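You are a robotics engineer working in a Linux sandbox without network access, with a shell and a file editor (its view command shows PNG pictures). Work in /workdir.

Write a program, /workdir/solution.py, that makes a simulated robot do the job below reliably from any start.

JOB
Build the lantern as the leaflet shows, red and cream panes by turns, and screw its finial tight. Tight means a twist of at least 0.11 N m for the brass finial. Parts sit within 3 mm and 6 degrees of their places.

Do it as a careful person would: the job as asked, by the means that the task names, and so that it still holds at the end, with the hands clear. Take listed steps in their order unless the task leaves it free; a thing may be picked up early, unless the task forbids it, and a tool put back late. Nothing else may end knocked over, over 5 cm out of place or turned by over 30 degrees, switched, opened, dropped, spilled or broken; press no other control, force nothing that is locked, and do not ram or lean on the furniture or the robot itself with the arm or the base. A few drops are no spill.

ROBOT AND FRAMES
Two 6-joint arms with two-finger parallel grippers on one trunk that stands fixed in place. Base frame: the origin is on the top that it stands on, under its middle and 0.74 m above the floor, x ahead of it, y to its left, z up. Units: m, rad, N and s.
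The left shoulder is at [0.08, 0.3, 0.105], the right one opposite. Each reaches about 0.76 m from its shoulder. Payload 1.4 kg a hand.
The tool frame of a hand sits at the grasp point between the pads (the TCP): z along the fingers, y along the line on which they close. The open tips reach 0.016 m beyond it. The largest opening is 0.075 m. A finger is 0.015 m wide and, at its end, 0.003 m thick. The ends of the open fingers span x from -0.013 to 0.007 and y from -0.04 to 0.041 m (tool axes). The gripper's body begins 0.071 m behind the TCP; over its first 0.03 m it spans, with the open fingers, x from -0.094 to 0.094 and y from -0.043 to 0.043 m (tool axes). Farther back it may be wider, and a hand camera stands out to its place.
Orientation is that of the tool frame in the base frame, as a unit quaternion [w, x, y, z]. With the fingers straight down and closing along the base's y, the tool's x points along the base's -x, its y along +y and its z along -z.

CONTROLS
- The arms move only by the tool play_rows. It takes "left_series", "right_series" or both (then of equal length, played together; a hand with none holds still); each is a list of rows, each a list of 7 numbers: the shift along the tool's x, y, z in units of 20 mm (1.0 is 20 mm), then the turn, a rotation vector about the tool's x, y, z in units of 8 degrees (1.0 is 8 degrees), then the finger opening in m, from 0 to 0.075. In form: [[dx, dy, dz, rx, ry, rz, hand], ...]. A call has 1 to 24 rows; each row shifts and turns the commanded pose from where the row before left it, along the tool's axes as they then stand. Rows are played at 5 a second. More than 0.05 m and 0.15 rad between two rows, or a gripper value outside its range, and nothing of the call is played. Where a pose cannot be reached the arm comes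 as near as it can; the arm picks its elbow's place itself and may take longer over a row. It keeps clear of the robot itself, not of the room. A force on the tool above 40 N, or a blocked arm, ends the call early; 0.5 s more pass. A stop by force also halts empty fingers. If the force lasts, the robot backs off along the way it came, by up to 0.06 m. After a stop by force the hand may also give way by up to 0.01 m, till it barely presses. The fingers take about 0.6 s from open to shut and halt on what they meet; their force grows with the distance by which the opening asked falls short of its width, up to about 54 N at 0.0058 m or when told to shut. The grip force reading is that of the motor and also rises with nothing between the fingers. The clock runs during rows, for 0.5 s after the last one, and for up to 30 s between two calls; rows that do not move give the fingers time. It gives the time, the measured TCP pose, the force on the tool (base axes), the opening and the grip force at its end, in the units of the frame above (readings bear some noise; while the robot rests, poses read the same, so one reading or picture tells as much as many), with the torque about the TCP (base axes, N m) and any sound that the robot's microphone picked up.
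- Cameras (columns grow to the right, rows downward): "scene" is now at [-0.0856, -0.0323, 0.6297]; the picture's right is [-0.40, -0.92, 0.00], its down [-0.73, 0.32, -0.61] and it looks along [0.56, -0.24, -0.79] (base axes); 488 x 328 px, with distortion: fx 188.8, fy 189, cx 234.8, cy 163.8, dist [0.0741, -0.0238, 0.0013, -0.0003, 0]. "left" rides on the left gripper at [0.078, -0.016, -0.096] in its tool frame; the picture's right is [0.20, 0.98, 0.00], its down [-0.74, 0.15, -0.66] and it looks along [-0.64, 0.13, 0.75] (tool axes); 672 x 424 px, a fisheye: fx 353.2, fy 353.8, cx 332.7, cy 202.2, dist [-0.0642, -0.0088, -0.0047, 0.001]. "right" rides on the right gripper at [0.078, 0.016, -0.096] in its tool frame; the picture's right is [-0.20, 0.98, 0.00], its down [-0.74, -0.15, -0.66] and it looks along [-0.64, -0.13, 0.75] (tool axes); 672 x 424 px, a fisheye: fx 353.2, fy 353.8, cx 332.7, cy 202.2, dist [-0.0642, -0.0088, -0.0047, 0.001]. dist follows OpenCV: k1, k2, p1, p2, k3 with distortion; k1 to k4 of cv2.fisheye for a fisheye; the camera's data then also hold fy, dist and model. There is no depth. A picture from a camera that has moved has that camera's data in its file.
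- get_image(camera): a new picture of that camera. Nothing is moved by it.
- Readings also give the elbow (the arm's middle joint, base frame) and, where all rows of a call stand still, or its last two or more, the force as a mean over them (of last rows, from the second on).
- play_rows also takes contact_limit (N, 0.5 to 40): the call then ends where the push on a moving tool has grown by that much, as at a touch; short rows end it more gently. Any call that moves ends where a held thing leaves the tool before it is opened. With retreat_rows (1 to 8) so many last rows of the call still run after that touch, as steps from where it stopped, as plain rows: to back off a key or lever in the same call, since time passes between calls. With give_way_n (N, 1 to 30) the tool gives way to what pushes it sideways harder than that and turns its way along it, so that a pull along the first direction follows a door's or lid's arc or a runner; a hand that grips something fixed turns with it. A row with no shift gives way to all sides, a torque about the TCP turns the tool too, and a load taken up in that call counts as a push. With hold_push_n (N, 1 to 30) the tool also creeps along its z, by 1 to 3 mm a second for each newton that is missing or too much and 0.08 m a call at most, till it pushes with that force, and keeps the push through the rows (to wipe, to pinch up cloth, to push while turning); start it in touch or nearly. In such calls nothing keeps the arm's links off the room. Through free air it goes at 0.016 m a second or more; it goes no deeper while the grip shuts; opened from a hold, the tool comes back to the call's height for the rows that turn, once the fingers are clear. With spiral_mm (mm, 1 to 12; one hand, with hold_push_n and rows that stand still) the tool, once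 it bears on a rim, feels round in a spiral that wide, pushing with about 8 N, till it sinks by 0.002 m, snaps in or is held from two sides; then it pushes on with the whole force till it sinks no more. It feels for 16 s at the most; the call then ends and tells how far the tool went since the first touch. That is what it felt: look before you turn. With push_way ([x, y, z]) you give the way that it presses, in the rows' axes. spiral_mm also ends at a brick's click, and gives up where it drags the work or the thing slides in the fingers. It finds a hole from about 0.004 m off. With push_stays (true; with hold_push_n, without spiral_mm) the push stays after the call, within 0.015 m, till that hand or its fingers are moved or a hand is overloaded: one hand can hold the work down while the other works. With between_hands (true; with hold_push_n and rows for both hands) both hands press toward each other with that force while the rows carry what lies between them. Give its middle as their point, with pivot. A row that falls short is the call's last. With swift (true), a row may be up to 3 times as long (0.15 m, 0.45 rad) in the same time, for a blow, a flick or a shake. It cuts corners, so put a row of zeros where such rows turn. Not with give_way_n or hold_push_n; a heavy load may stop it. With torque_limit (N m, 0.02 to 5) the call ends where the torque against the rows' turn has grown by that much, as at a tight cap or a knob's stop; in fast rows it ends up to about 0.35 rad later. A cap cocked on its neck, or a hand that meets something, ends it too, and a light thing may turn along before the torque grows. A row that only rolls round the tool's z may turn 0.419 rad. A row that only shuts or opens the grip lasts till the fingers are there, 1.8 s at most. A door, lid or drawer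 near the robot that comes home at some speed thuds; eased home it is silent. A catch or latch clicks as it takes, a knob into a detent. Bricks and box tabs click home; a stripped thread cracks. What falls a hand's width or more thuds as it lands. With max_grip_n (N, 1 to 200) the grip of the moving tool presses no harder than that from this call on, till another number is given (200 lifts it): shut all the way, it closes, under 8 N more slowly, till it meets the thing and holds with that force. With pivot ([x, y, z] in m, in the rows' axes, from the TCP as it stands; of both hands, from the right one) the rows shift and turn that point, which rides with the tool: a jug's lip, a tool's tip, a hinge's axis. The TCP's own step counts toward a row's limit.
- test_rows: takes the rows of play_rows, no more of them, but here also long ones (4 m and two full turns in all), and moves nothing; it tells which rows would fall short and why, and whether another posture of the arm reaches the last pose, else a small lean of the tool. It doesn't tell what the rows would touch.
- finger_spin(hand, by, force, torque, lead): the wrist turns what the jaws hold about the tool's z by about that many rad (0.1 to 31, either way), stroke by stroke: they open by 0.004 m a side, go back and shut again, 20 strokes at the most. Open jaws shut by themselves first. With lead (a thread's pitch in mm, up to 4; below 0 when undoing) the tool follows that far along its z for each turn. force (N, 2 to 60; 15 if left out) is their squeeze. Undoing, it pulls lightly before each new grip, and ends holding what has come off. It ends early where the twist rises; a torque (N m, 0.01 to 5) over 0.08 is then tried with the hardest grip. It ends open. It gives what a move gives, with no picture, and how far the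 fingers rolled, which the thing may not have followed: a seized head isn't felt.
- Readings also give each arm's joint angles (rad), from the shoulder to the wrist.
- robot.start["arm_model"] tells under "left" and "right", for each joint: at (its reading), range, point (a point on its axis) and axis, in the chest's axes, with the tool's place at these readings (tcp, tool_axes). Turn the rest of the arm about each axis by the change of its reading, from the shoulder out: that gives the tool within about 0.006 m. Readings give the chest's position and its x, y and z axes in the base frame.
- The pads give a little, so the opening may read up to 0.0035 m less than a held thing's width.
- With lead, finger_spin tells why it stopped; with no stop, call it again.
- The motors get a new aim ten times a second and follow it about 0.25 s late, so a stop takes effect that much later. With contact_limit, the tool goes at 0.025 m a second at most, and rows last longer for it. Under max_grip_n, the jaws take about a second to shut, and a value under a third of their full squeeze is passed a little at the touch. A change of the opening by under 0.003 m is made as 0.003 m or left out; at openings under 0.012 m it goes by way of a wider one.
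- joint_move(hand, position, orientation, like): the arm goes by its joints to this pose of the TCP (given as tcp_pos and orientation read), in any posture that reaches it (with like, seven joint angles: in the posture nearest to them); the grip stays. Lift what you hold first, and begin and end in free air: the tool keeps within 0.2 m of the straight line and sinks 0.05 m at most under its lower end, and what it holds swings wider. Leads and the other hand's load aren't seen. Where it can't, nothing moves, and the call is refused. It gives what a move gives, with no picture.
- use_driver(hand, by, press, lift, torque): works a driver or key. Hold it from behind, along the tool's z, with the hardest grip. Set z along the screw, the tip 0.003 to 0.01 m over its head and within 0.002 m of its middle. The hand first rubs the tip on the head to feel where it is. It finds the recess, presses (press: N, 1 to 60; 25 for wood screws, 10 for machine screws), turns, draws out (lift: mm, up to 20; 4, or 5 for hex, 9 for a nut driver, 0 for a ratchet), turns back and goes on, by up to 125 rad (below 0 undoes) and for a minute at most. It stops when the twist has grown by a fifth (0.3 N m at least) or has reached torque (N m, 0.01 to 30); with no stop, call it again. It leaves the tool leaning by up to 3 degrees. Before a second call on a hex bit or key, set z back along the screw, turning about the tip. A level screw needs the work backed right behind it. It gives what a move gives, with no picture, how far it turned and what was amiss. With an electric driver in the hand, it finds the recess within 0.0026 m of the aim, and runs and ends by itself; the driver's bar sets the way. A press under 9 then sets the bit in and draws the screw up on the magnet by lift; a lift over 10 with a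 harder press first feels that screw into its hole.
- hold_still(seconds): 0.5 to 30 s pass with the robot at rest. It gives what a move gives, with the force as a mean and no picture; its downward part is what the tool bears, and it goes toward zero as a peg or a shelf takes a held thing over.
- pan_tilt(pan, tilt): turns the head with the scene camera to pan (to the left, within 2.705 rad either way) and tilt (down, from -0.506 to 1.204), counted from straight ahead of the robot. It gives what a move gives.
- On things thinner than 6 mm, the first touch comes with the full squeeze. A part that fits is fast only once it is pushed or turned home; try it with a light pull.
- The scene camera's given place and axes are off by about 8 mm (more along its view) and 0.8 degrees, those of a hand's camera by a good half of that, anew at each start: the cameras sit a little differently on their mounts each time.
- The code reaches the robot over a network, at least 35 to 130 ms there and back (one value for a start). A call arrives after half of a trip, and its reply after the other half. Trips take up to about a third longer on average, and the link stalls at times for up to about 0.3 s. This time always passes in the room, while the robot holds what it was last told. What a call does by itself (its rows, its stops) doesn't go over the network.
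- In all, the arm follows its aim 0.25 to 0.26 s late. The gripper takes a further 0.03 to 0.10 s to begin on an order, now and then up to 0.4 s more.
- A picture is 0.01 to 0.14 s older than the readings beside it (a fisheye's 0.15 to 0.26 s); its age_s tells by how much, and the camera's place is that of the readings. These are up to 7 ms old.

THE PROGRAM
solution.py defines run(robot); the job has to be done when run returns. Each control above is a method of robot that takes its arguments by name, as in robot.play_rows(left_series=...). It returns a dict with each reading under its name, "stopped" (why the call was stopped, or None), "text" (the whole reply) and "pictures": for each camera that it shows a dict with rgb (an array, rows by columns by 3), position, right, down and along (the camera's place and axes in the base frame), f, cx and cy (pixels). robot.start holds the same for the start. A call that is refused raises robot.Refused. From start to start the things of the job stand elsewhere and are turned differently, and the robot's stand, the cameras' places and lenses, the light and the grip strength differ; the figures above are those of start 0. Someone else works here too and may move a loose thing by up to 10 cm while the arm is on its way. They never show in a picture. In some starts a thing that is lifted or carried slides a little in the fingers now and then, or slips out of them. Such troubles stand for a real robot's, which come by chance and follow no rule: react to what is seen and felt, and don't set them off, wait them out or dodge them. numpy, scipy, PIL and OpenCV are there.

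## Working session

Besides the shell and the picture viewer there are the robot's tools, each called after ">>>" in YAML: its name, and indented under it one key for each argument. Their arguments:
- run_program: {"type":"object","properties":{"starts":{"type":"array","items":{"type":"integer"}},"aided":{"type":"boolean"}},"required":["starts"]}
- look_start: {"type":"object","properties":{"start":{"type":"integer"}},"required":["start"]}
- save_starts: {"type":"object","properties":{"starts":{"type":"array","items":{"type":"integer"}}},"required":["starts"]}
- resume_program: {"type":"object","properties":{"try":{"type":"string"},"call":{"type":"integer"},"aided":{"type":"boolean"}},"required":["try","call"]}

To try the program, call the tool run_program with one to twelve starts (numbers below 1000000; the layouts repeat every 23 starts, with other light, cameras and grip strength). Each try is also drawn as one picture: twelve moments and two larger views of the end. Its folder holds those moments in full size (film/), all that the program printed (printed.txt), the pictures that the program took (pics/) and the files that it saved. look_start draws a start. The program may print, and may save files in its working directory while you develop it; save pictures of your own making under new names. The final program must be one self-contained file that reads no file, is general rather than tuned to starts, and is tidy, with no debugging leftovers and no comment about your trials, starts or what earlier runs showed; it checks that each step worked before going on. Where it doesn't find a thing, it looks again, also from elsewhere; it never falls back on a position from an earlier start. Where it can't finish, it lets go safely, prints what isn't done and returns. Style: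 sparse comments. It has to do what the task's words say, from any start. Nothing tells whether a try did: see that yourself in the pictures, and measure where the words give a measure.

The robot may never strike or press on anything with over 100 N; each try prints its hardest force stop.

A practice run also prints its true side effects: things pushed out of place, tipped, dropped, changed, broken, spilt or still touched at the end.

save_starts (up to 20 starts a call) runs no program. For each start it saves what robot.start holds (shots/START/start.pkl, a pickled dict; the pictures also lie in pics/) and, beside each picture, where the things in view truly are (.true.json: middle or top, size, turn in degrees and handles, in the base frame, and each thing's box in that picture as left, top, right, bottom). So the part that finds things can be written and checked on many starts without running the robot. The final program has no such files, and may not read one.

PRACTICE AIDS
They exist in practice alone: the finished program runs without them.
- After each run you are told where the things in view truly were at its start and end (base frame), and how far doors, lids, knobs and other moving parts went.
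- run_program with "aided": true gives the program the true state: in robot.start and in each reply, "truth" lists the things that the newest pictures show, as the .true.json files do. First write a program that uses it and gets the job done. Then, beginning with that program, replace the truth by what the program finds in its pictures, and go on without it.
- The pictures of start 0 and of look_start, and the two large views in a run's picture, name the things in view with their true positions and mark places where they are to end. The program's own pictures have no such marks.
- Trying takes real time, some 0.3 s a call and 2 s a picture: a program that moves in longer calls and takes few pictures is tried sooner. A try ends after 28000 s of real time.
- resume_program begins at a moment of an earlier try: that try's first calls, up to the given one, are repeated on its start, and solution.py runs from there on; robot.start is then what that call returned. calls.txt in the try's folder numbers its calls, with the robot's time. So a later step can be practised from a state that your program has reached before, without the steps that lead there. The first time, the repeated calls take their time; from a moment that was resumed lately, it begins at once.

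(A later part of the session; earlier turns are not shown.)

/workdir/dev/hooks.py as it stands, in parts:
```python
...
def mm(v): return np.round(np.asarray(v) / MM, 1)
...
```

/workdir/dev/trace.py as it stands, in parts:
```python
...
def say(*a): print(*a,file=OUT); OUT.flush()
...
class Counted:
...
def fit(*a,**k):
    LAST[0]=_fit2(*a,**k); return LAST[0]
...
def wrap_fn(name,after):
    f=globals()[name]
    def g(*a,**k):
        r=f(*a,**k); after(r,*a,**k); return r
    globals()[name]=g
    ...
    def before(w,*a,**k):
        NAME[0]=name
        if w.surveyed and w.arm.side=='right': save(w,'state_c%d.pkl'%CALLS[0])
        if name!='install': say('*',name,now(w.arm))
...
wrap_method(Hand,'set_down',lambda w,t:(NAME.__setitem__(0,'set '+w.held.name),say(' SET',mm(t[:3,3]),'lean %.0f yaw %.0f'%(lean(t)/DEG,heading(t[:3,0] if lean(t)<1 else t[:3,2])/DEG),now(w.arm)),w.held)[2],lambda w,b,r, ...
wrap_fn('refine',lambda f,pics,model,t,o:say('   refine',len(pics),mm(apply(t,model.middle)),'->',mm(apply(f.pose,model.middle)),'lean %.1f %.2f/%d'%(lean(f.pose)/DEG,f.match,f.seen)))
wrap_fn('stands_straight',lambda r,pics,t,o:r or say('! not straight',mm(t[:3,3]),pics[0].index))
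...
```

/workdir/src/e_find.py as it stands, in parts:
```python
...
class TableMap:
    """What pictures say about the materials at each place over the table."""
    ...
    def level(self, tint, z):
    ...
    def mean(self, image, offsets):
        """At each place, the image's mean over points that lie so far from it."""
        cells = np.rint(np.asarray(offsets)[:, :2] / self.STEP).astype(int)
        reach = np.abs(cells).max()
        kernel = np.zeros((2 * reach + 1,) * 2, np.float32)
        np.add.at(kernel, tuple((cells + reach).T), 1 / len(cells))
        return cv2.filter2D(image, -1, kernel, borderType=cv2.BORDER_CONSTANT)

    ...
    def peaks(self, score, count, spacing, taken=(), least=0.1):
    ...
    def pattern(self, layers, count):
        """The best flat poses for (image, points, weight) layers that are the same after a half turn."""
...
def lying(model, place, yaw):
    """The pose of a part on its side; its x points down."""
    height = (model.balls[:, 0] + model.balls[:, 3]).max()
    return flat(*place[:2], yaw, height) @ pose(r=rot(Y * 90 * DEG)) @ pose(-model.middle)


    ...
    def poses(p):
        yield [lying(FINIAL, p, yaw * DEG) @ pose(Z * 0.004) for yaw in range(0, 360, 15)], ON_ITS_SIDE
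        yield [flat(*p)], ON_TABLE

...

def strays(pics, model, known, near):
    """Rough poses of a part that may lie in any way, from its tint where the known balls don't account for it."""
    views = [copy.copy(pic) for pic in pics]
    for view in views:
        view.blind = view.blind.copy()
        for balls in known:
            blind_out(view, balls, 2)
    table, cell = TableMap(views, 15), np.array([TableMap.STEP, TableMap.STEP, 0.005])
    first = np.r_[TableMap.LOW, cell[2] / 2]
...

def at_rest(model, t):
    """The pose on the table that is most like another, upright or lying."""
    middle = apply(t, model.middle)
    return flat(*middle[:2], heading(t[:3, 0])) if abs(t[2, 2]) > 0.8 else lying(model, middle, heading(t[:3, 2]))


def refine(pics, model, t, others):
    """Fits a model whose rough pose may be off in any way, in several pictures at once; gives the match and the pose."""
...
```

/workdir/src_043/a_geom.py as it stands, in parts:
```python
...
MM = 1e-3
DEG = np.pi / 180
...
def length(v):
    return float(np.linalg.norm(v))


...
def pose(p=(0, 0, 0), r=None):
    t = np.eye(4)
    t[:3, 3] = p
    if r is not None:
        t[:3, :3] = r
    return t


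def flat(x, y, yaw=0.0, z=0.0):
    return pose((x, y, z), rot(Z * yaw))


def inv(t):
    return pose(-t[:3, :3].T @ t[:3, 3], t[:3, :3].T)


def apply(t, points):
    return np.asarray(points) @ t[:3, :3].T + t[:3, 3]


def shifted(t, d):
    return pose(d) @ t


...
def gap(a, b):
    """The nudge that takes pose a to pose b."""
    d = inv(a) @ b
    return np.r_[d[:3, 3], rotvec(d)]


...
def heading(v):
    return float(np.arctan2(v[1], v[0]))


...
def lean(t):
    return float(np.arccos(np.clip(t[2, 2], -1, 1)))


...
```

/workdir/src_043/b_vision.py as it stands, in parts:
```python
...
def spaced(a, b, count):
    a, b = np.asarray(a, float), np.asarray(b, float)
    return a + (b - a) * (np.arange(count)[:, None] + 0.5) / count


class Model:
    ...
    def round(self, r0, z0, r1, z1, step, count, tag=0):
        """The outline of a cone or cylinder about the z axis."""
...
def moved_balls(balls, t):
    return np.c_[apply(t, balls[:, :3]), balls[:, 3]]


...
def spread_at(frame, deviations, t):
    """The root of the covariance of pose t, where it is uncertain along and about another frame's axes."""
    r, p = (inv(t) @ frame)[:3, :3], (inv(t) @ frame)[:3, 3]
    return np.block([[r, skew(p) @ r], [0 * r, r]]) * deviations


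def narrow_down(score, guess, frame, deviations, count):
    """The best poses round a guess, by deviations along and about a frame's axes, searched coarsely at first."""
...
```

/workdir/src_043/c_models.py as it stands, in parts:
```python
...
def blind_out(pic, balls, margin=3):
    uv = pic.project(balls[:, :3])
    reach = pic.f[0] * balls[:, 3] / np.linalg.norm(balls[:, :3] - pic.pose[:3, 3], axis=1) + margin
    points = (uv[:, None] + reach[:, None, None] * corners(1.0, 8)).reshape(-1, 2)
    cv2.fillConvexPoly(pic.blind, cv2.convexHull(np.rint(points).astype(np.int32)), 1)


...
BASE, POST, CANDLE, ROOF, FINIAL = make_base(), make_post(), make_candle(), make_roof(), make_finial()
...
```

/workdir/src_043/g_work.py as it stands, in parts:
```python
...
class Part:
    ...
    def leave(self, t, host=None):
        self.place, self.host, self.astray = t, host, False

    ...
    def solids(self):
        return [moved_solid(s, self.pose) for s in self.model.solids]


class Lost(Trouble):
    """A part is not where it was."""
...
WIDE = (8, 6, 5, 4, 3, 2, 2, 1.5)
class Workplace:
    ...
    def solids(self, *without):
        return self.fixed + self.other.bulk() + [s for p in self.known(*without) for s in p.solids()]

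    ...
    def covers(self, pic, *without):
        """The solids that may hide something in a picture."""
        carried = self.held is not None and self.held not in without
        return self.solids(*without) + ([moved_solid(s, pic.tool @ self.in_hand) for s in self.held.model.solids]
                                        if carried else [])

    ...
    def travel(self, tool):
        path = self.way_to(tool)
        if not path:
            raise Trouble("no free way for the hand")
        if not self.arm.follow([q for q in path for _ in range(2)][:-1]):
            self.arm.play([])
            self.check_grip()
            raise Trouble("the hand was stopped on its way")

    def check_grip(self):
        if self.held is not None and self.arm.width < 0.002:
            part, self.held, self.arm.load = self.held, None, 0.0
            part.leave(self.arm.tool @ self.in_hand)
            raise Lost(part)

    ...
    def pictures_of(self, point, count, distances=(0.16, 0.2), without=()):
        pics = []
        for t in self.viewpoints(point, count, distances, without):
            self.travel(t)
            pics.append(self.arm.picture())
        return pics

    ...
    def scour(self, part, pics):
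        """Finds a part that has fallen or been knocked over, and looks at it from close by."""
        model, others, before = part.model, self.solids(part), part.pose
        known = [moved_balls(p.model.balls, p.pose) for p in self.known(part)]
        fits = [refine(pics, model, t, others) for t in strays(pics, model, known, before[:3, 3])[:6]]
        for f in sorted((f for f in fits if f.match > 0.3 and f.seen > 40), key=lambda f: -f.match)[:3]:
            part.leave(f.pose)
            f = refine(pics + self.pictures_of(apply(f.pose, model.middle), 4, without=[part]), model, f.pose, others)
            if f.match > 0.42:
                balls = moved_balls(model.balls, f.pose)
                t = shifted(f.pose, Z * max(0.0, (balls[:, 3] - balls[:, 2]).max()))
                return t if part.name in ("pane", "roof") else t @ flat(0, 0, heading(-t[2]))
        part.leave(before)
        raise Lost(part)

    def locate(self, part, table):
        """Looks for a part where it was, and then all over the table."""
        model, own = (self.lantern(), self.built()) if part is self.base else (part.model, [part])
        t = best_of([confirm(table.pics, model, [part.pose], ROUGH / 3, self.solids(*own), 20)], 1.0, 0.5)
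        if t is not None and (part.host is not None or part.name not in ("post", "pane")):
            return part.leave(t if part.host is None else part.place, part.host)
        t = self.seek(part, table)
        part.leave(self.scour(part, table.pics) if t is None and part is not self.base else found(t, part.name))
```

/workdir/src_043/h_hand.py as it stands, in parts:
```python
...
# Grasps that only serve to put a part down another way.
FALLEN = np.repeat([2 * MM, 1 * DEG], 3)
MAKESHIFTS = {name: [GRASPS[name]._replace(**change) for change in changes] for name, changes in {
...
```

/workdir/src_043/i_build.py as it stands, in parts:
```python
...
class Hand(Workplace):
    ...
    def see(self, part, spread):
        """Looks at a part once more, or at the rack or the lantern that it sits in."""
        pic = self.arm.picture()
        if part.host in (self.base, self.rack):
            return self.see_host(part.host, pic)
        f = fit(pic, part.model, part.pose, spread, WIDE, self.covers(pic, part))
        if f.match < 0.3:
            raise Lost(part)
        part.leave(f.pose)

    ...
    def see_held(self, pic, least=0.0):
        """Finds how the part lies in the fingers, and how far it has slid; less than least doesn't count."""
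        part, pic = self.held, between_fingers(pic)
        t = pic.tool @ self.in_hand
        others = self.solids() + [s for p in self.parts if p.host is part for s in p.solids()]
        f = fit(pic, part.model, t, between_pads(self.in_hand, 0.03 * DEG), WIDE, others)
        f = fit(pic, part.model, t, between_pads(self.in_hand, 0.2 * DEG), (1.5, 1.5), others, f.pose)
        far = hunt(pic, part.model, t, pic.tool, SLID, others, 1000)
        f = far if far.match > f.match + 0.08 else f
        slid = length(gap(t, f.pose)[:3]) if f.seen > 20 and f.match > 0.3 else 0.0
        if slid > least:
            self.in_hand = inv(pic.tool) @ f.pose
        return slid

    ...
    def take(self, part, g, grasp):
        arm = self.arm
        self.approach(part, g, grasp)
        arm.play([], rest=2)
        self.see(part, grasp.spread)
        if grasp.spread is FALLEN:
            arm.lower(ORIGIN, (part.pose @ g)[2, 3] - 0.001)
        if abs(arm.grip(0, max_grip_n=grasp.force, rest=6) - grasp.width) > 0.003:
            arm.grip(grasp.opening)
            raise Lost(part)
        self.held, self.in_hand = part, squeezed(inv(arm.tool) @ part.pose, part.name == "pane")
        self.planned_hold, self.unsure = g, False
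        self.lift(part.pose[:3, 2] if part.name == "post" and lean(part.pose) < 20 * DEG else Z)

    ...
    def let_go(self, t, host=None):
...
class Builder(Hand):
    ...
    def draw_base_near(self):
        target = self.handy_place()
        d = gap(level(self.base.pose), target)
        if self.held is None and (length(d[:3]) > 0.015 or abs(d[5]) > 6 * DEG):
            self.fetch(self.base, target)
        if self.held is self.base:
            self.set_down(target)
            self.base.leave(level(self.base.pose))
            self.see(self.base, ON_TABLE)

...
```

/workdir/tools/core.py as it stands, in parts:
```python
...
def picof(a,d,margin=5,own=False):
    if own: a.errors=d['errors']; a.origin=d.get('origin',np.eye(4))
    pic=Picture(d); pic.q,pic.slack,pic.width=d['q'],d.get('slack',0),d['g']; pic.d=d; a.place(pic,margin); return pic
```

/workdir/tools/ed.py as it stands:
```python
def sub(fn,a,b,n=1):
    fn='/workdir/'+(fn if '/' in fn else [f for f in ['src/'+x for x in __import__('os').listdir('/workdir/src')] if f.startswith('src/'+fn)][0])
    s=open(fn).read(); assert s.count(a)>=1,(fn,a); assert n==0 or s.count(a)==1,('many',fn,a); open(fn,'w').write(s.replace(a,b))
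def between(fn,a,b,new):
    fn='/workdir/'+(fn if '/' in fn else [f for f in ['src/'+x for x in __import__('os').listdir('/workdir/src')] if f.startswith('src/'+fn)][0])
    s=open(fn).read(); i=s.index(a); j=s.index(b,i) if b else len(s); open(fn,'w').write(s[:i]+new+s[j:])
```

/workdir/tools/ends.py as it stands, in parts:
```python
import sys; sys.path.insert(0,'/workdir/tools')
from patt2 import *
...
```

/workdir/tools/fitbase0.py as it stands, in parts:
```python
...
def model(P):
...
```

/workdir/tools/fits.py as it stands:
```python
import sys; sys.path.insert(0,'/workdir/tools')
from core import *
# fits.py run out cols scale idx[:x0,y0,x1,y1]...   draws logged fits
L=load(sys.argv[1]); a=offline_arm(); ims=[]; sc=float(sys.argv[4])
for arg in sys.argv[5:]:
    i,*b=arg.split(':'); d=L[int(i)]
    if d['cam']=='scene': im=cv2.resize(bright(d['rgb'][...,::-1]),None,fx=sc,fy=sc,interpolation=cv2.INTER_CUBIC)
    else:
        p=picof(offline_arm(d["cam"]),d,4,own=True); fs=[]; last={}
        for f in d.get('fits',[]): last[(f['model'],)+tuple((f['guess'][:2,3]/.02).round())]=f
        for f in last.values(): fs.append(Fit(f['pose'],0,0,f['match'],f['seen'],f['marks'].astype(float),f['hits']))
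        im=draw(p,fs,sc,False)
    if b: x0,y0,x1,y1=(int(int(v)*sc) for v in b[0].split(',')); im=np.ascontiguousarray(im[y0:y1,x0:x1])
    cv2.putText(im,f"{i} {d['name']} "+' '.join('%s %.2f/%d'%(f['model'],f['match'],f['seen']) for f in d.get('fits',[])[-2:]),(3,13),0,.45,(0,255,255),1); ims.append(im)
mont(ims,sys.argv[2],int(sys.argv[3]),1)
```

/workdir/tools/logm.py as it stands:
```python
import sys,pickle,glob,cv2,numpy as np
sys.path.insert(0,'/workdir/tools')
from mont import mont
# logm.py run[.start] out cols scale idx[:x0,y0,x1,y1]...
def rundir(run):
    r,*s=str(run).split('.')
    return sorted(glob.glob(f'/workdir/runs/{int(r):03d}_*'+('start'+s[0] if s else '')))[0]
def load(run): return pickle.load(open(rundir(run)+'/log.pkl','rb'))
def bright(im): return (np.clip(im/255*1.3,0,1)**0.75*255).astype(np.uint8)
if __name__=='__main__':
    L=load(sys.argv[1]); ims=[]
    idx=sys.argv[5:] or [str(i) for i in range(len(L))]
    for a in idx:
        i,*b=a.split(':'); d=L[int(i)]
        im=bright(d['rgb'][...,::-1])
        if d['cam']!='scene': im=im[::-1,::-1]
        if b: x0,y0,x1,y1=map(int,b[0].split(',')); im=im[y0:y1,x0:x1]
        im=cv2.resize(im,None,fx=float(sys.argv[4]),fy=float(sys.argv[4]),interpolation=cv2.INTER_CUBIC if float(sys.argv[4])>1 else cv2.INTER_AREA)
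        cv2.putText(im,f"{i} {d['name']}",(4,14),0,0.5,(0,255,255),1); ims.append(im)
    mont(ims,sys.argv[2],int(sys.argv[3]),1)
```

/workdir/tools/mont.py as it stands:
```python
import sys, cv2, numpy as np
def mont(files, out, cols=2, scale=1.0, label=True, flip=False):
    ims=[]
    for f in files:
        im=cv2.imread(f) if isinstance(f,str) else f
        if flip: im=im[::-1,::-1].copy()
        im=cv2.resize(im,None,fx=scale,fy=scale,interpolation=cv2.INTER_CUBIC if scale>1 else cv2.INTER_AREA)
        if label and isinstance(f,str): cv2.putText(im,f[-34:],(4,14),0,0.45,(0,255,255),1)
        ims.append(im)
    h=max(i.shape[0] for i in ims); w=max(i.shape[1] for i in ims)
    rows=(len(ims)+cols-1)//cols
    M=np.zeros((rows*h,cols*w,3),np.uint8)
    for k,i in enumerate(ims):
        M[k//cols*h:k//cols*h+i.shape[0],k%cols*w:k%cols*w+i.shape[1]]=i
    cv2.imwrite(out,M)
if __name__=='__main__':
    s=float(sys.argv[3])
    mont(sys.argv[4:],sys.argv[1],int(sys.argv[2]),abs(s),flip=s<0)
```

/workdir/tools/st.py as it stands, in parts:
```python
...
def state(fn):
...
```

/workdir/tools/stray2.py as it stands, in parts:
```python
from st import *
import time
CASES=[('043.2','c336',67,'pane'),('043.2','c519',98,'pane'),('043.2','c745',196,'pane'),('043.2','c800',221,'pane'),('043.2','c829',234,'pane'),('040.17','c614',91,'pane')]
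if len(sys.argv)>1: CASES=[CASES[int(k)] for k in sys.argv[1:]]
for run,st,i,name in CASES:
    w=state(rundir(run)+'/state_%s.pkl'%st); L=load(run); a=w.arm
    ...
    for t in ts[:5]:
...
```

```bash
cd /workdir; cat > /tmp/e1.py <<'E'
import sys; sys.path.insert(0,'/workdir/tools')
from ed import *
between('e_','def strays(','def at_rest(','''def lying_strays(table, model):
    """Rough poses of a part that lies flat, on the table or on a rack."""
    t = lying(model, np.zeros(2), 0)
    balls = moved_balls(model.balls, t)
    box = ((np.abs(balls[:, :2]) + balls[:, 3:]).max(0) + 0.008) * np.array([[1, 1], [-1, 1], [-1, -1], [1, -1]])
    around = np.vstack([spaced(a, b, int(length(a - b) / 0.003)) for a, b in zip(box, np.roll(box, 1, 0))])
    return [shifted(place @ t, Z * z) for z in (0.0, 0.015) for image in [table.level(model.tint, t[2, 3] + z)]
            for place in table.pattern([(image, apply(t, model.tinted)[:, :2], 1), (image, around, -1)], 2)]


def leaning_strays(table, model, near):
    """Rough poses of a part that stands or leans in any way, the likeliest first."""
    cell = np.array([table.STEP, table.STEP, 0.005])
    first, heights = np.r_[table.LOW, cell[2] / 2], np.arange(cell[2] / 2, 0.16, cell[2])
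    volume = np.dstack([table.level(model.tint, z) for z in heights])
    blurred = functools.lru_cache(None)(lambda size: gaussian_filter(volume, size * MM / cell, mode="nearest"))
    contrast = functools.lru_cache(None)(lambda blur: blurred(blur - 1.5) - 0.7 * blurred(20))

    def score(poses, blur, _):
        points = model.tinted @ poses[:, :3, :3].transpose(0, 2, 1) + poses[:, None, :3, 3]
        values = map_coordinates(contrast(blur), np.moveaxis((points - first) / cell, -1, 0), order=1, mode="nearest")
        z = points[..., 2]
        return 3 * (values - 60 * np.abs(z - z.clip(heights[0], heights[-1]))).mean(1) - 6 * z.min(1)

    options, covered = [], np.full((1, 3), np.inf)
    far, low = 0.5 * np.linalg.norm(table.grid - near[:2], axis=-1), contrast(5) - 1.5 * heights
    for p, at in table.peaks(low.max(2) - far, 30, 0.025, least=-1):
        t = pose(np.r_[p, heights[low[at].argmax()]] - model.middle)
        if len(options) < 12 and (len(options) < 2 or np.linalg.norm(covered[:, :2] - p, axis=1).min() > 0.012):
            for wide in (1.0, 0.3):
                t = narrow_down(score, t, pose(apply(t, model.middle)), np.repeat([0.03, 1.6], 3) * wide, 8000)[0]
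            options.append((score(t[None], 2.5, None)[0] / 3 - far[at], t))
            covered = np.vstack([covered, apply(t, model.balls[:, :3])])
    return [t for _, t in sorted(options, key=lambda o: -o[0])]


def strays(pics, model, known, near):
    """Rough poses of a part, from its tint where the known balls don't account for it."""
    views, distinct = [copy.copy(pic) for pic in pics], []
    for view in views:
        view.blind = view.blind.copy()
        for balls in known:
            blind_out(view, balls, 2)
    table = TableMap(views, 15)
    for t in lying_strays(table, model) + leaning_strays(table, model, near):
        if all(length(apply(t - other, model.middle)) > 0.008 for other in distinct):
            distinct.append(t)
    return distinct[:9]


''')
E
python3 /tmp/e1.py; cd tools; sed -i 's/ts\[:5\]/ts/' stray2.py; python3 stray2.py 0 3 5
```

```text
043.2 c336 8 9.9s
   [ 217.  -521.     2.5] 90 -> [ 213.5 -519.2    3.7] 89.5 [ 1.    -0.008  0.009] 0.72 2.2s
   [ 223.  -500.     2.5] 90 -> [ 213.4 -519.7    3.4] 90.4 [ 1.     0.001 -0.007] 0.71 2.2s
   [ 211.  -512.    17.5] 90 -> [ 213.5 -519.4    3.8] 89.7 [ 1.    -0.003  0.005] 0.72 2.1s
   [ 217.  -491.    17.5] 90 -> [ 219.9 -505.8    1.7] 90.5 [ 1.     0.001 -0.008] 0.46 2.2s
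   [ 183.3 -475.1   59.8] 38 -> [ 194.9 -467.7   52.9] 34.4 [-0.368  0.429  0.825] 0.17 2.3s
   [ 179.8 -486.5   54. ] 44 -> [ 181.3 -493.    44.7] 50.3 [ 0.347 -0.687  0.639] 0.18 2.2s
   [ 569.8 -291.    45.2] 118 -> [ 584.5 -289.6    3.8] 90.2 [-1.    -0.002 -0.003] 0.19 1.5s
   [ 562.6 -297.    43.6] 59 -> [ 571.  -293.3   54.6] 53.5 [-0.64   0.487  0.595] 0.17 1.5s
043.2 c800 9 9.2s
   [ 148.  -161.     2.5] 90 -> [ 149.9 -162.5    1.6] 89.9 [1.    0.    0.001] 0.84 1.2s
   [ 169.  -170.     2.5] 90 -> [ 149.9 -162.5    1.8] 89.7 [1.    0.001 0.005] 0.84 1.3s
   [ 172.  -185.    17.5] 90 -> [ 153.  -163.5    1.9] 90.5 [-1.    -0.005 -0.009] 0.62 1.3s
   [ 613.  -311.    17.5] 90 -> [ 613.  -311.     2.5] 90.0 [-1.  0.  0.] 0.05 0.0s
   [ 146.5 -161.7   64.4] 21 -> [ 145.5 -161.7   60.8] 21.3 [-0.363 -0.007  0.932] 0.18 1.2s
   [ 163.6 -168.    63.9] 29 -> [ 170.2 -172.8   52.8] 28.5 [0.389 0.275 0.879] 0.17 1.6s
   [ 169.  -207.8   61.6] 29 -> [ 178.8 -200.8   69.4] 0.4 [-0.006 -0.003  1.   ] 0.14 1.9s
   [ 562.8 -304.8   46.2] 129 -> [ 583.2 -305.4    6.2] 90.0 [1.    0.003 0.001] 0.19 1.5s
   [ 585.5 -156.2   40. ] 113 -> [ 587.4 -172.8    1.8] 89.7 [-1.     0.002  0.005] 0.23 1.2s
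040.17 c614 8 9.6s
   [ 256.  -347.     2.5] 90 -> [ 244.1 -345.5   19.2] 89.0 [ 1.    -0.003  0.018] 0.68 1.4s
   [ 235.  -341.     2.5] 90 -> [ 244.3 -345.4   19.8] 89.7 [ 1.    -0.008  0.005] 0.69 1.4s
   [ 244.  -344.    17.5] 90 -> [ 244.4 -345.5   20. ] 89.7 [ 1.    -0.009  0.005] 0.70 1.7s
   [ 268.  -338.    17.5] 90 -> [ 278.9 -341.8    6.8] 89.8 [ 1.    -0.004  0.003] 0.45 1.4s
   [ 244.2 -350.4   29.9] 80 -> [ 239.3 -353.6    7.3] 90.0 [ 1.     0.001 -0.   ] 0.54 1.6s
   [ 239.7 -339.8   62.2] 42 -> [ 247.7 -337.6   66.4] 42.5 [-0.515 -0.437  0.738] 0.20 1.6s
   [ 552.5 -244.3   49.8] 60 -> [ 569.7 -243.6    4.5] 89.7 [ 1.    -0.006  0.006] 0.32 1.3s
   [ 555.8 -256.2   46.8] 129 -> [ 569.9 -260.7    4.3] 90.1 [-1.     0.002 -0.002] 0.33 1.2s
```

```bash
cd /workdir; cat > /tmp/e1.py <<'E'
import sys; sys.path.insert(0,'/workdir/tools')
from ed import *
between('g_','        fits = [refine(','    def locate(','''        fits, tried = [refine(pics, model, t, others) for t in strays(pics, model, known, before[:3, 3])], []
        for match, t in sorted(fits, key=lambda f: -f[0]):
            middle = apply(t, model.middle)
            if match > 0.4 and len(tried) < 3 and all(length(middle - p) > 0.01 for p in tried):
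                tried.append(middle)
                part.leave(t)
                part.place = before
                part.leave(t)
                match, t = refine(pics + self.pictures_of(middle, 4, without=[part]), model, t, others)
                if match > 0.56:
                    return t if part.name in ("pane", "roof") else t @ flat(0, 0, heading(-t[2]))
        part.leave(before)
        raise Lost(part)

'''.replace('''                part.place = before
                part.leave(t)
''',''))
sub('i_','''        self.check_grip()
        self.let_go(arm.tool @ self.in_hand)

    def put_away''','''        self.check_grip()
        t = arm.tool @ self.in_hand
        self.let_go(level(t) if lean(t) < 20 * DEG else t)

    def put_away''')
sub('i_','''            self.base.leave(level(self.base.pose))
''','')
sub('i_','''        f = fit(pic, part.model, part.pose, spread, WIDE, self.covers(pic, part))
''','''        if spread is FALLEN:
            root = spread_at(pose(apply(part.pose, part.model.middle)), FALLEN, part.pose)
            spread = root @ root.T
        f = fit(pic, part.model, part.pose, spread, WIDE, self.covers(pic, part))
''')
sub('h_','FALLEN = np.repeat([2 * MM, 1 * DEG], 3)','FALLEN = np.r_[3 * MM, 3 * MM, 0.7 * MM, 0.3 * DEG, 0.3 * DEG, 2 * DEG]')
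sub('i_','(part.pose @ g)[2, 3] - 0.001)','(part.pose @ g)[2, 3] - 0.002)')
sub('dev/trace.py','''wrap_fn('refine',lambda f,pics,model,t,o:say('   refine',len(pics),mm(apply(t,model.middle)),'->',mm(apply(f.pose,model.middle)),'lean %.1f %.2f/%d'%(lean(f.pose)/DEG,f.match,f.seen)))''','''wrap_fn('refine',lambda f,pics,model,t,o:f[0]>.35 and say('   refine',len(pics),mm(apply(t,model.middle)),'->',mm(apply(f[1],model.middle)),'lean %.1f %.2f'%(lean(f[1])/DEG,f[0])))''')
E
python3 /tmp/e1.py; cd tools; cat > t1.py <<'E'
from st import *
L=load('043.2')
for st,i,g in [('c336',67,(.2135,-.519,-1)),('c519',98,(.182,-.141,1)),('c745',196,(.15,-.162,-1))]:
    w=state('/workdir/runs/043_start2/state_%s.pkl'%st); a=w.arm
    pics=[picof(a,d,6,own=True) for d in L[i:i+17]]
    part=[p for p in w.panes if p.host is None][0]
    known=[moved_balls(p.model.balls,p.pose) for p in w.parts if p is not part]
    t=max((refine(pics[:13],part.model,t,w.solids(part)) for t in strays(pics[:13],part.model,known,part.pose[:3,3])[:5]),key=lambda f:f[0])
    m,p=refine(pics,part.model,t[1],w.solids(part))
    print('%.2f'%t[0],(apply(t[1],part.model.middle)*1e3).round(1),'->',(apply(p,part.model.middle)*1e3).round(1),p[2,:3].round(3),p[:3,2].round(2),'%.2f'%m,t[1][:3,2].round(2))
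E
python3 t1.py; grep -n "held.*used" ../runs/041*/trace.txt ../runs/043*/trace.txt ../runs/040*/trace.txt | awk '$6>2.5' | cut -c1-200 | head -30
```

```text
0.72 [ 213.5 -519.2    3.7] -> [ 213.9 -522.6    5.2] [-1.    -0.006  0.004] [-0.38 -0.92  0.  ] 0.70 [-0.38 -0.92  0.01]
0.87 [ 182.2 -141.    65.4] -> [ 182.1 -140.3   65.4] [-0.008 -0.002  1.   ] [-0.01 -0.01  1.  ] 0.68 [ 0.01 -0.01  1.  ]
0.86 [ 149.7 -163.2    2.6] -> [ 149.7 -161.6    2.3] [-0.999 -0.03   0.015] [-0.92  0.38  0.02] 0.82 [-0.92  0.39 -0.  ]
../runs/041_start17/trace.txt:5:  held 20 slid 0.3 [ 0.1  0.3  0.1 -0.  -0.1  0. ] 0.60/95 used true-est [ 1.  -5.2 -2.4] tilt 0/1.1
../runs/041_start17/trace.txt:20:  held 26 slid 0.6 [-0.2  0.4  0.  -0.3 -0.1  0.1] 0.72/294 used true-est [ 1.1  0.1 -1. ] tilt 1/0.4
../runs/041_start17/trace.txt:27:  held 31 slid 0.6 [-0.7  0.3  0.3 -0.1  0.2  0. ] 0.66/107 used true-est [-0.7 -0.2  0.6] tilt 0/0.3
../runs/041_start17/trace.txt:41:  held 37 slid 0.5 [-0.3  0.4  0.3  0.1  0.3 -0. ] 0.78/105 used true-est [ 0.1 -0.4 -0.5] tilt 0/0.5
../runs/041_start17/trace.txt:55:  held 43 slid 0.6 [ 0.2  0.3  0.1 -0.1  0.1  0. ] 0.68/104 used true-est [-0.3  0.3 -1.1] tilt 0/0.2
../runs/041_start17/trace.txt:69:  held 49 slid 1.0 [-0.4  0.4 -0.  -0.2  0.   0.1] 0.57/107 used true-est [ 1.5  0.8 -0.8] tilt 0/0.5
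../runs/041_start17/trace.txt:75:  held 51 slid 3.7 [-3.2 -0.2  4.8  0.2  1.5 -0.2] 0.53/104 used true-est [-2.2 -1.4  2.8] tilt 1/2.4
../runs/041_start17/trace.txt:83:  held 55 slid 0.8 [-0.6  0.2 -0.3  0.  -0.1 -0. ] 0.78/96 used true-est [ 0.   0.7 -0.8] tilt 0/0.3
../runs/041_start17/trace.txt:97:  held 61 slid 1.7 [-1.2  0.3  0.3  0.1 -0.2 -0. ] 0.85/79 used true-est [-1.4  0.4 -1.1] tilt 0/0.9
../runs/041_start17/trace.txt:101:  held 62 slid 2.1 [-0.3 -0.1  0.4 -0.1 -0.7  0. ] 0.55/82 used true-est [-2.3 -0.7 -0. ] tilt 1/0.6
../runs/041_start17/trace.txt:180:  held 94 slid 17.5 [10.1  0.6  9.1 -0.4  3.   0.7] patt 0.70 0.77 used true-est [ 7.6  4.8 12.8] tilt 0/3.1
../runs/041_start17/trace.txt:242:  held 110 slid 12.1 [ 1.4 -0.  11.9  0.2 -0.2 -0.8] patt 0.69 0.73 used true-est [ 2.4  3.2 17.7] tilt 1/0.7
../runs/041_start17/trace.txt:319:  held 130 slid 3.1 [ 2.6  0.6  2.3 -0.  -0.4  0.2] patt 0.82 0.92 used true-est [ 2.9 -1.5 -3.9] tilt 1/0.5
../runs/041_start17/trace.txt:355:  held 145 slid 9.2 [ 3.7  0.5  5.  -0.1  2.1  0.8] patt 0.75 0.91 used true-est [  8.1  -4.5 -12.9] tilt 2/2.2
../runs/041_start2/trace.txt:5:  held 20 slid 0.4 [ 0.2  0.2 -0.2 -0.1 -0.4  0. ] 0.73/94 used true-est [-13.3  -8.2   0.9] tilt 0/0.6
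../runs/041_start2/trace.txt:20:  held 26 slid 0.6 [-0.   0.3 -0.  -0.5 -0.   0.2] 0.64/310 used true-est [-12.6  -9.4  -1.3] tilt 1/1.0
../runs/041_start2/trace.txt:27:  held 31 slid 0.7 [ 0.6  0.3  0.4  0.1 -0.  -0. ] 0.63/108 used true-est [-10.6  -8.3  -0.7] tilt 0/0.7
../runs/041_start2/trace.txt:41:  held 37 slid 1.0 [ 0.5  0.3  0.3 -0.1  0.1  0. ] 0.76/107 used true-est [-10.6  -9.1  -0.8] tilt 0/0.4
../runs/041_start2/trace.txt:55:  held 43 slid 0.5 [-0.1  0.2 -0.5  0.  -0.  -0. ] 0.61/107 used true-est [-10.3  -8.9  -0.7] tilt 0/0.6
../runs/041_start2/trace.txt:69:  held 49 slid 0.1 [-0.2  0.4  0.1  0.1  0.1 -0. ] 0.79/109 used true-est [-9.  -9.4 -0.9] tilt 0/0.5
../runs/041_start2/trace.txt:75:  held 51 slid 4.3 [-3.6 -0.1  5.2  0.   1.4  0. ] 0.58/106 used true-est [-15.1  -9.6   4.7] tilt 0/1.4
../runs/041_start2/trace.txt:87:  held 57 slid 1.5 [ 0.2  0.2 -1.5 -0.  -0.1  0. ] 0.74/107 used true-est [-9.4 -9.2  1. ] tilt 0/0.2
../runs/041_start2/trace.txt:101:  held 63 slid 1.1 [-0.6  0.4 -0.4 -0.2  0.1  0.1] 0.78/109 used true-est [-9.1 -8.7 -0.4] tilt 0/0.8
../runs/041_start2/trace.txt:173:  held 94 slid 6.7 [ 4.2  0.2  1.8  0.1  1.3 -0.7] patt 0.71 0.74 used true-est [-7.8 -6.3  4.6] tilt 0/1.3
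../runs/041_start2/trace.txt:293:  held 131 slid 0.8 [ 0.3  0.3  0.7 -0.1  0.1  0. ] 0.68/204 used true-est [-9.6 -9.8 -1.2] tilt 0/0.4
../runs/041_start2/trace.txt:307:  held 143 slid 0.9 [ 0.3  0.4 -0.6 -0.   0.3  0.1] 0.81/62 used true-est [-16.2  -9.2  -2.4] tilt 90/90.4
../runs/041_start2/trace.txt:313:  held 147 slid 2.1 [-0.9  0.1  1.2  0.  -1.8  0.1] 0.66/50 used true-est [-16.8  -8.8  -2.2] tilt 91/87.4
../runs/043_start17/trace.txt:5:  held 20 slid 0.4 [-0.1  0.2 -0.2  0.1 -0.2 -0. ] 0.68/96 used true-est [ 1.1 -4.5 -1.9] tilt 0/1.3
../runs/043_start2/trace.txt:5:  held 20 slid 0.3 [ 0.3  0.3 -0.1 -0.1 -0.5  0. ] 0.74/94 used true-est [-13.2  -7.6   0.7] tilt 1/0.6
../runs/043_start2/trace.txt:20:  held 26 slid 0.8 [ 0.1  0.4  0.4 -0.4 -0.1  0.1] 0.65/308 used true-est [-12.5  -8.8  -0.9] tilt 1/0.7
```

```bash
cd /workdir; sed -n 69,80p runs/041_start2/trace.txt | cut -c1-160; python3 tools/fits.py 041.2 /workdir/view/a.png 2 1.4 50 51 | head; cd tools; python3 - <<'E'
from core import *
for r in('041.2','041.17'):
    L=load(r)
    for i in(50,51,52): print(r,i,[(f['model'],round(f['match'],2),f['seen']) for f in L[i]['fits']])
E
```

```text
  held 49 slid 0.1 [-0.2  0.4  0.1  0.1  0.1 -0. ] 0.79/109 used true-est [-9.  -9.4 -0.9] tilt 0/0.5
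  taken  0.0118 41.8
 PUT t279 c208
  lantern 50 [-0.7  0.3 -1.3  0.3  0.4 -0.3] 0.76/471 true-est [-13.   -9.2   0.6]
  held 50 slid 0.5 [ 0. -0.  0.  0.  0.  0.] 0.62/105 kept true-est [-13.6  -8.6   0.8] tilt 1/0.7
  lantern 51 [-0.4  0.3  0.2 -0.   0.   0.2] 0.77/474 true-est [-12.6  -9.3   0.4]
  held 51 slid 4.3 [-3.6 -0.1  5.2  0.   1.4  0. ] 0.58/106 used true-est [-15.1  -9.6   4.7] tilt 0/1.4
  lantern 52 [-0.1 -0.7 -0.  -0.   0.  -0.1] 0.79/469 true-est [-12.7  -8.7   0.5]
  held 52 slid 0.5 [ 0. -0.  0.  0.  0.  0.] 0.58/110 kept true-est [-16.4  -9.6   4.8] tilt 1/0.1
  lantern 53 [ 0.8 -0.1  0.4  0.  -0.1 -0.1] 0.76/481 true-est [-13.4  -8.8   0.1]
  held 53 slid 0.2 [ 0. -0.  0.  0.  0.  0.] 0.58/105 kept true-est [-16.   -9.9   4.3] tilt 1/0.1
  lower [-0.4 -1.4 15.5] -> [-0.3  0.6  6.9] True F -0.2 t301 c231
041.2 50 [('?', 0.76, 471), ('POST', 0.59, 107), ('POST', 0.58, 107), ('POST', 0.62, 105), ('POST', 0.62, 105), ('POST', 0.62, 105)]
041.2 51 [('?', 0.77, 474), ('POST', 0.51, 106), ('POST', 0.5, 107), ('POST', 0.62, 106), ('POST', 0.63, 106), ('POST', 0.58, 106)]
041.2 52 [('?', 0.79, 469), ('POST', 0.64, 106), ('POST', 0.62, 106), ('POST', 0.6, 106), ('POST', 0.6, 106), ('POST', 0.58, 110)]
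041.17 50 [('?', 0.83, 425), ('POST', 0.5, 107), ('POST', 0.54, 107), ('POST', 0.5, 106), ('POST', 0.51, 106), ('POST', 0.5, 107)]
041.17 51 [('?', 0.82, 432), ('POST', 0.49, 108), ('POST', 0.5, 108), ('POST', 0.52, 103), ('POST', 0.59, 103), ('POST', 0.53, 104)]
041.17 52 [('?', 0.76, 527)]
```

View /workdir/view/a.png

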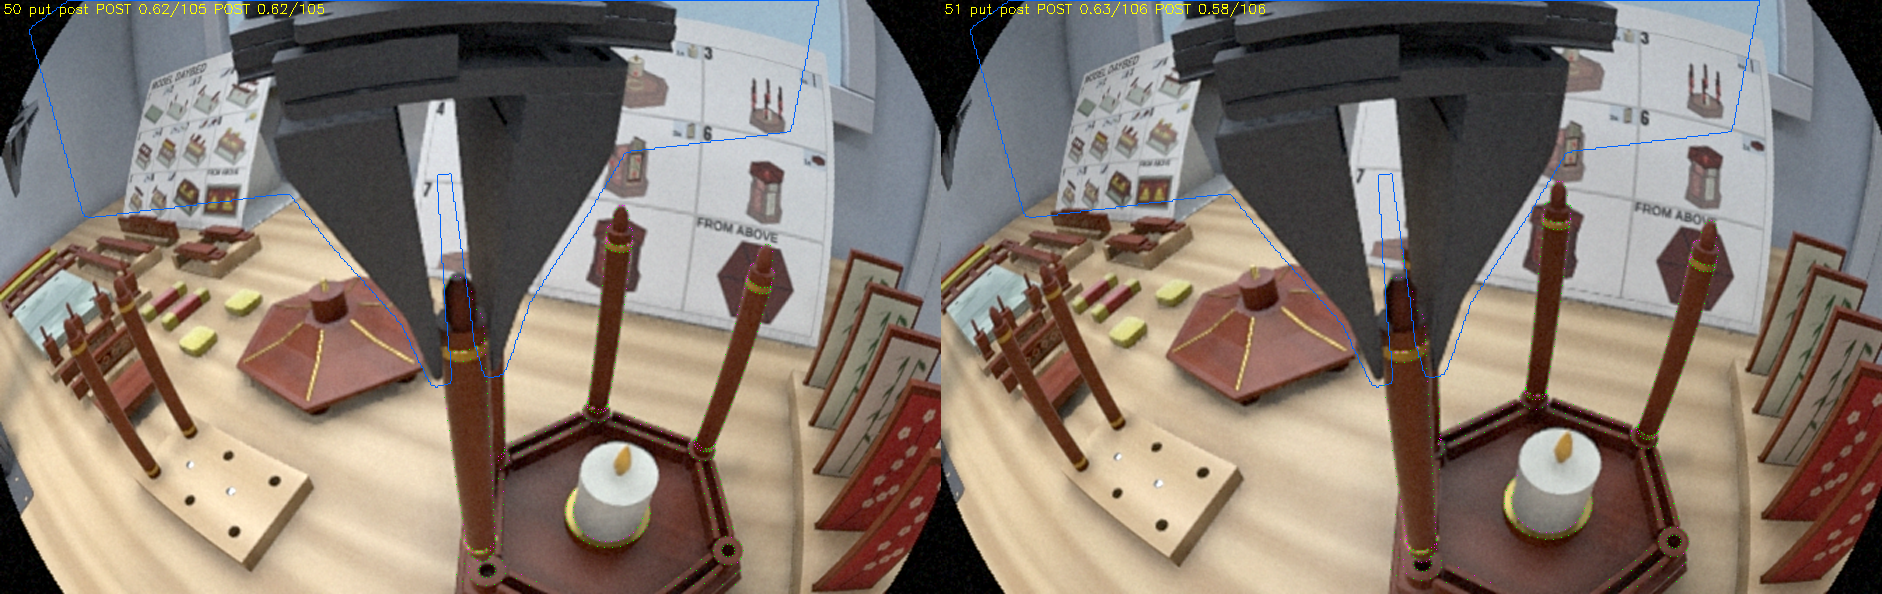

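```bash
cd /workdir; cat > /tmp/e1.py <<'E'
import sys; sys.path.insert(0,'/workdir/tools')
from ed import *
sub('i_','''        others = self.solids() + [s for p in self.parts if p.host is part for s in p.solids()]
''','''        others = self.solids() + [s for p in self.parts if p.host is part for s in p.solids()]
        for twin in self.posts if part.name == "post" else ():
            if twin is not part:
                blind_out(pic, moved_balls(POST.balls, twin.pose), 2)
''')
E
python3 /tmp/e1.py; cd tools; cat > t1.py <<'E'
from st import *
for run in('041.2','041.17'):
    L=load(run); sts=sorted(glob.glob(rundir(run)+'/state_c*.pkl'),key=lambda f:int(f.split('_c')[-1][:-4]))
    k=-1;last=None
    for i,d in enumerate(L[:70]):
        F=[f for f in d['fits'] if f['model']=='POST']
        if d['name']=='take post' and last!='take post': k+=1
        last=d['name']
        if len(F)<5: continue
        w=state(sts[2+k]); pic=picof(w.arm,d,4,own=True)
        B=[f for f in d['fits'] if f['model']=='?']
        if B: w.base.place=B[0]['pose']
        w.held=[p for p in w.posts if p.host is None][0]; w.in_hand=inv(pic.tool)@F[0]['guess']; b=w.in_hand
        s=w.see_held(pic)
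        print(run,i,'old %.2f %.2f'%(F[1]['match'],max(f['match'] for f in F[2:5])),'slid %.1f'%(s*1e3),(gap(b,w.in_hand)*1e3).round(1))
E
python3 t1.py
```

```text
041.2 31 old 0.68 0.63 slid 0.7 [-0.2 -0.3 -0.6 -1.1 -1.5  0. ]
041.2 32 old 0.75 0.79 slid 0.7 [-0.4  0.   0.6  4.9  0.  -0. ]
041.2 33 old 0.74 0.76 slid 0.7 [-0.3  0.   0.6  4.4 -0.9 -0. ]
041.2 37 old 0.76 0.76 slid 1.0 [-0.8 -0.4 -0.4 -1.5  2.4 -0. ]
041.2 38 old 0.77 0.76 slid 0.3 [ 0.  -0.1  0.2  1.1 -1.2  0. ]
041.2 39 old 0.75 0.76 slid 0.2 [ 0.1 -0.1  0.2  1.2 -1.1  0. ]
041.2 43 old 0.69 0.66 slid 0.5 [-0.1  0.1  0.5 -0.6 -0.1 -0. ]
041.2 44 old 0.76 0.75 slid 0.5 [ 0.1  0.3  0.4  4.5 -2.  -0. ]
041.2 45 old 0.69 0.71 slid 0.8 [ 0.2  0.6  0.6  8.2 -4.6 -0. ]
041.2 49 old 0.80 0.79 slid 0.1 [-0.   0.1 -0.1 -2.2 -1.  -0. ]
041.2 50 old 0.58 0.62 slid 0.6 [-0.   0.3 -0.4 -0.6  1.9  0. ]
041.2 51 old 0.50 0.63 slid 0.4 [-0.1  0.1 -0.4 -2.4  2.5  0. ]
041.2 52 old 0.62 0.60 slid 0.3 [-0.1  0.   0.2  0.4  1.7 -0. ]
041.2 53 old 0.58 0.61 slid 0.4 [-0.  -0.3  0.3 -2.4  1.1 -0. ]
041.2 57 old 0.72 0.74 slid 1.5 [-0.2 -0.3  1.4  1.9  0.4  0. ]
041.2 58 old 0.60 0.58 slid 0.6 [-0.2 -0.1  0.5  3.9  0.8  0. ]
041.2 59 old 0.55 0.53 slid 0.8 [-0.3 -0.1  0.7  5.6  1.9  0. ]
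041.2 63 old 0.79 0.79 slid 1.1 [-0.7  0.6  0.6 -0.2  3.9 -0.1]
041.2 64 old 0.53 0.51 slid 0.1 [ 0.  -0.1  0.  -0.3  0.8  0. ]
041.2 65 old 0.63 0.58 slid 0.1 [ 0.  -0.   0.  -0.4  0.7  0. ]
041.17 31 old 0.67 0.69 slid 0.6 [-0.3  0.5 -0.2 -2.5  3.  -0. ]
041.17 32 old 0.75 0.76 slid 0.4 [ 0.2  0.3  0.2  3.6 -2.1  0. ]
041.17 33 old 0.78 0.78 slid 0.5 [ 0.2  0.4  0.2  3.9 -2.1  0. ]
041.17 37 old 0.76 0.78 slid 0.5 [-0.3 -0.3 -0.3 -5.5  0.4 -0. ]
041.17 38 old 0.72 0.73 slid 0.3 [-0.1 -0.1  0.2  0.4 -0.4 -0. ]
041.17 39 old 0.68 0.67 slid 0.3 [ 0.   0.1  0.3  2.4 -1.1 -0. ]
041.17 43 old 0.70 0.68 slid 0.7 [-0.5 -0.1 -0.4 -2.8  2.9  0. ]
041.17 44 old 0.81 0.83 slid 1.0 [ 0.5  0.9  0.2  5.9 -3.7  0. ]
041.17 45 old 0.75 0.75 slid 1.2 [ 0.6  1.   0.3  7.9 -4.7  0. ]
041.17 49 old 0.77 0.72 slid 1.0 [-0.7  0.7  0.2  1.3  4.  -0. ]
041.17 50 old 0.54 0.51 slid 0.6 [ 0.6 -0.  -0.2 -1.4 -3.4  0. ]
041.17 51 old 0.50 0.59 slid 0.5 [ 0.4 -0.3 -0.1 -3.1 -2.7 -0. ]
041.17 55 old 0.78 0.79 slid 0.8 [ 0.2  0.6  0.5  0.9 -1.1 -0. ]
041.17 56 old 0.79 0.81 slid 0.6 [-0.   0.5  0.3  5.5 -2.2 -0. ]
041.17 57 old 0.83 0.73 slid 0.5 [-0.   0.4  0.3  4.4 -1.8 -0. ]
041.17 61 old 0.86 0.85 slid 1.7 [ 0.7  1.5  0.2  2.8 -2.8 -0. ]
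041.17 62 old 0.59 0.57 slid 2.1 [ 0.9  1.9 -0.2 11.8 -4.9 -0. ]
041.17 63 old 0.65 0.67 slid 0.7 [ 0.3  0.5 -0.3  1.3 -0.   0. ]
```

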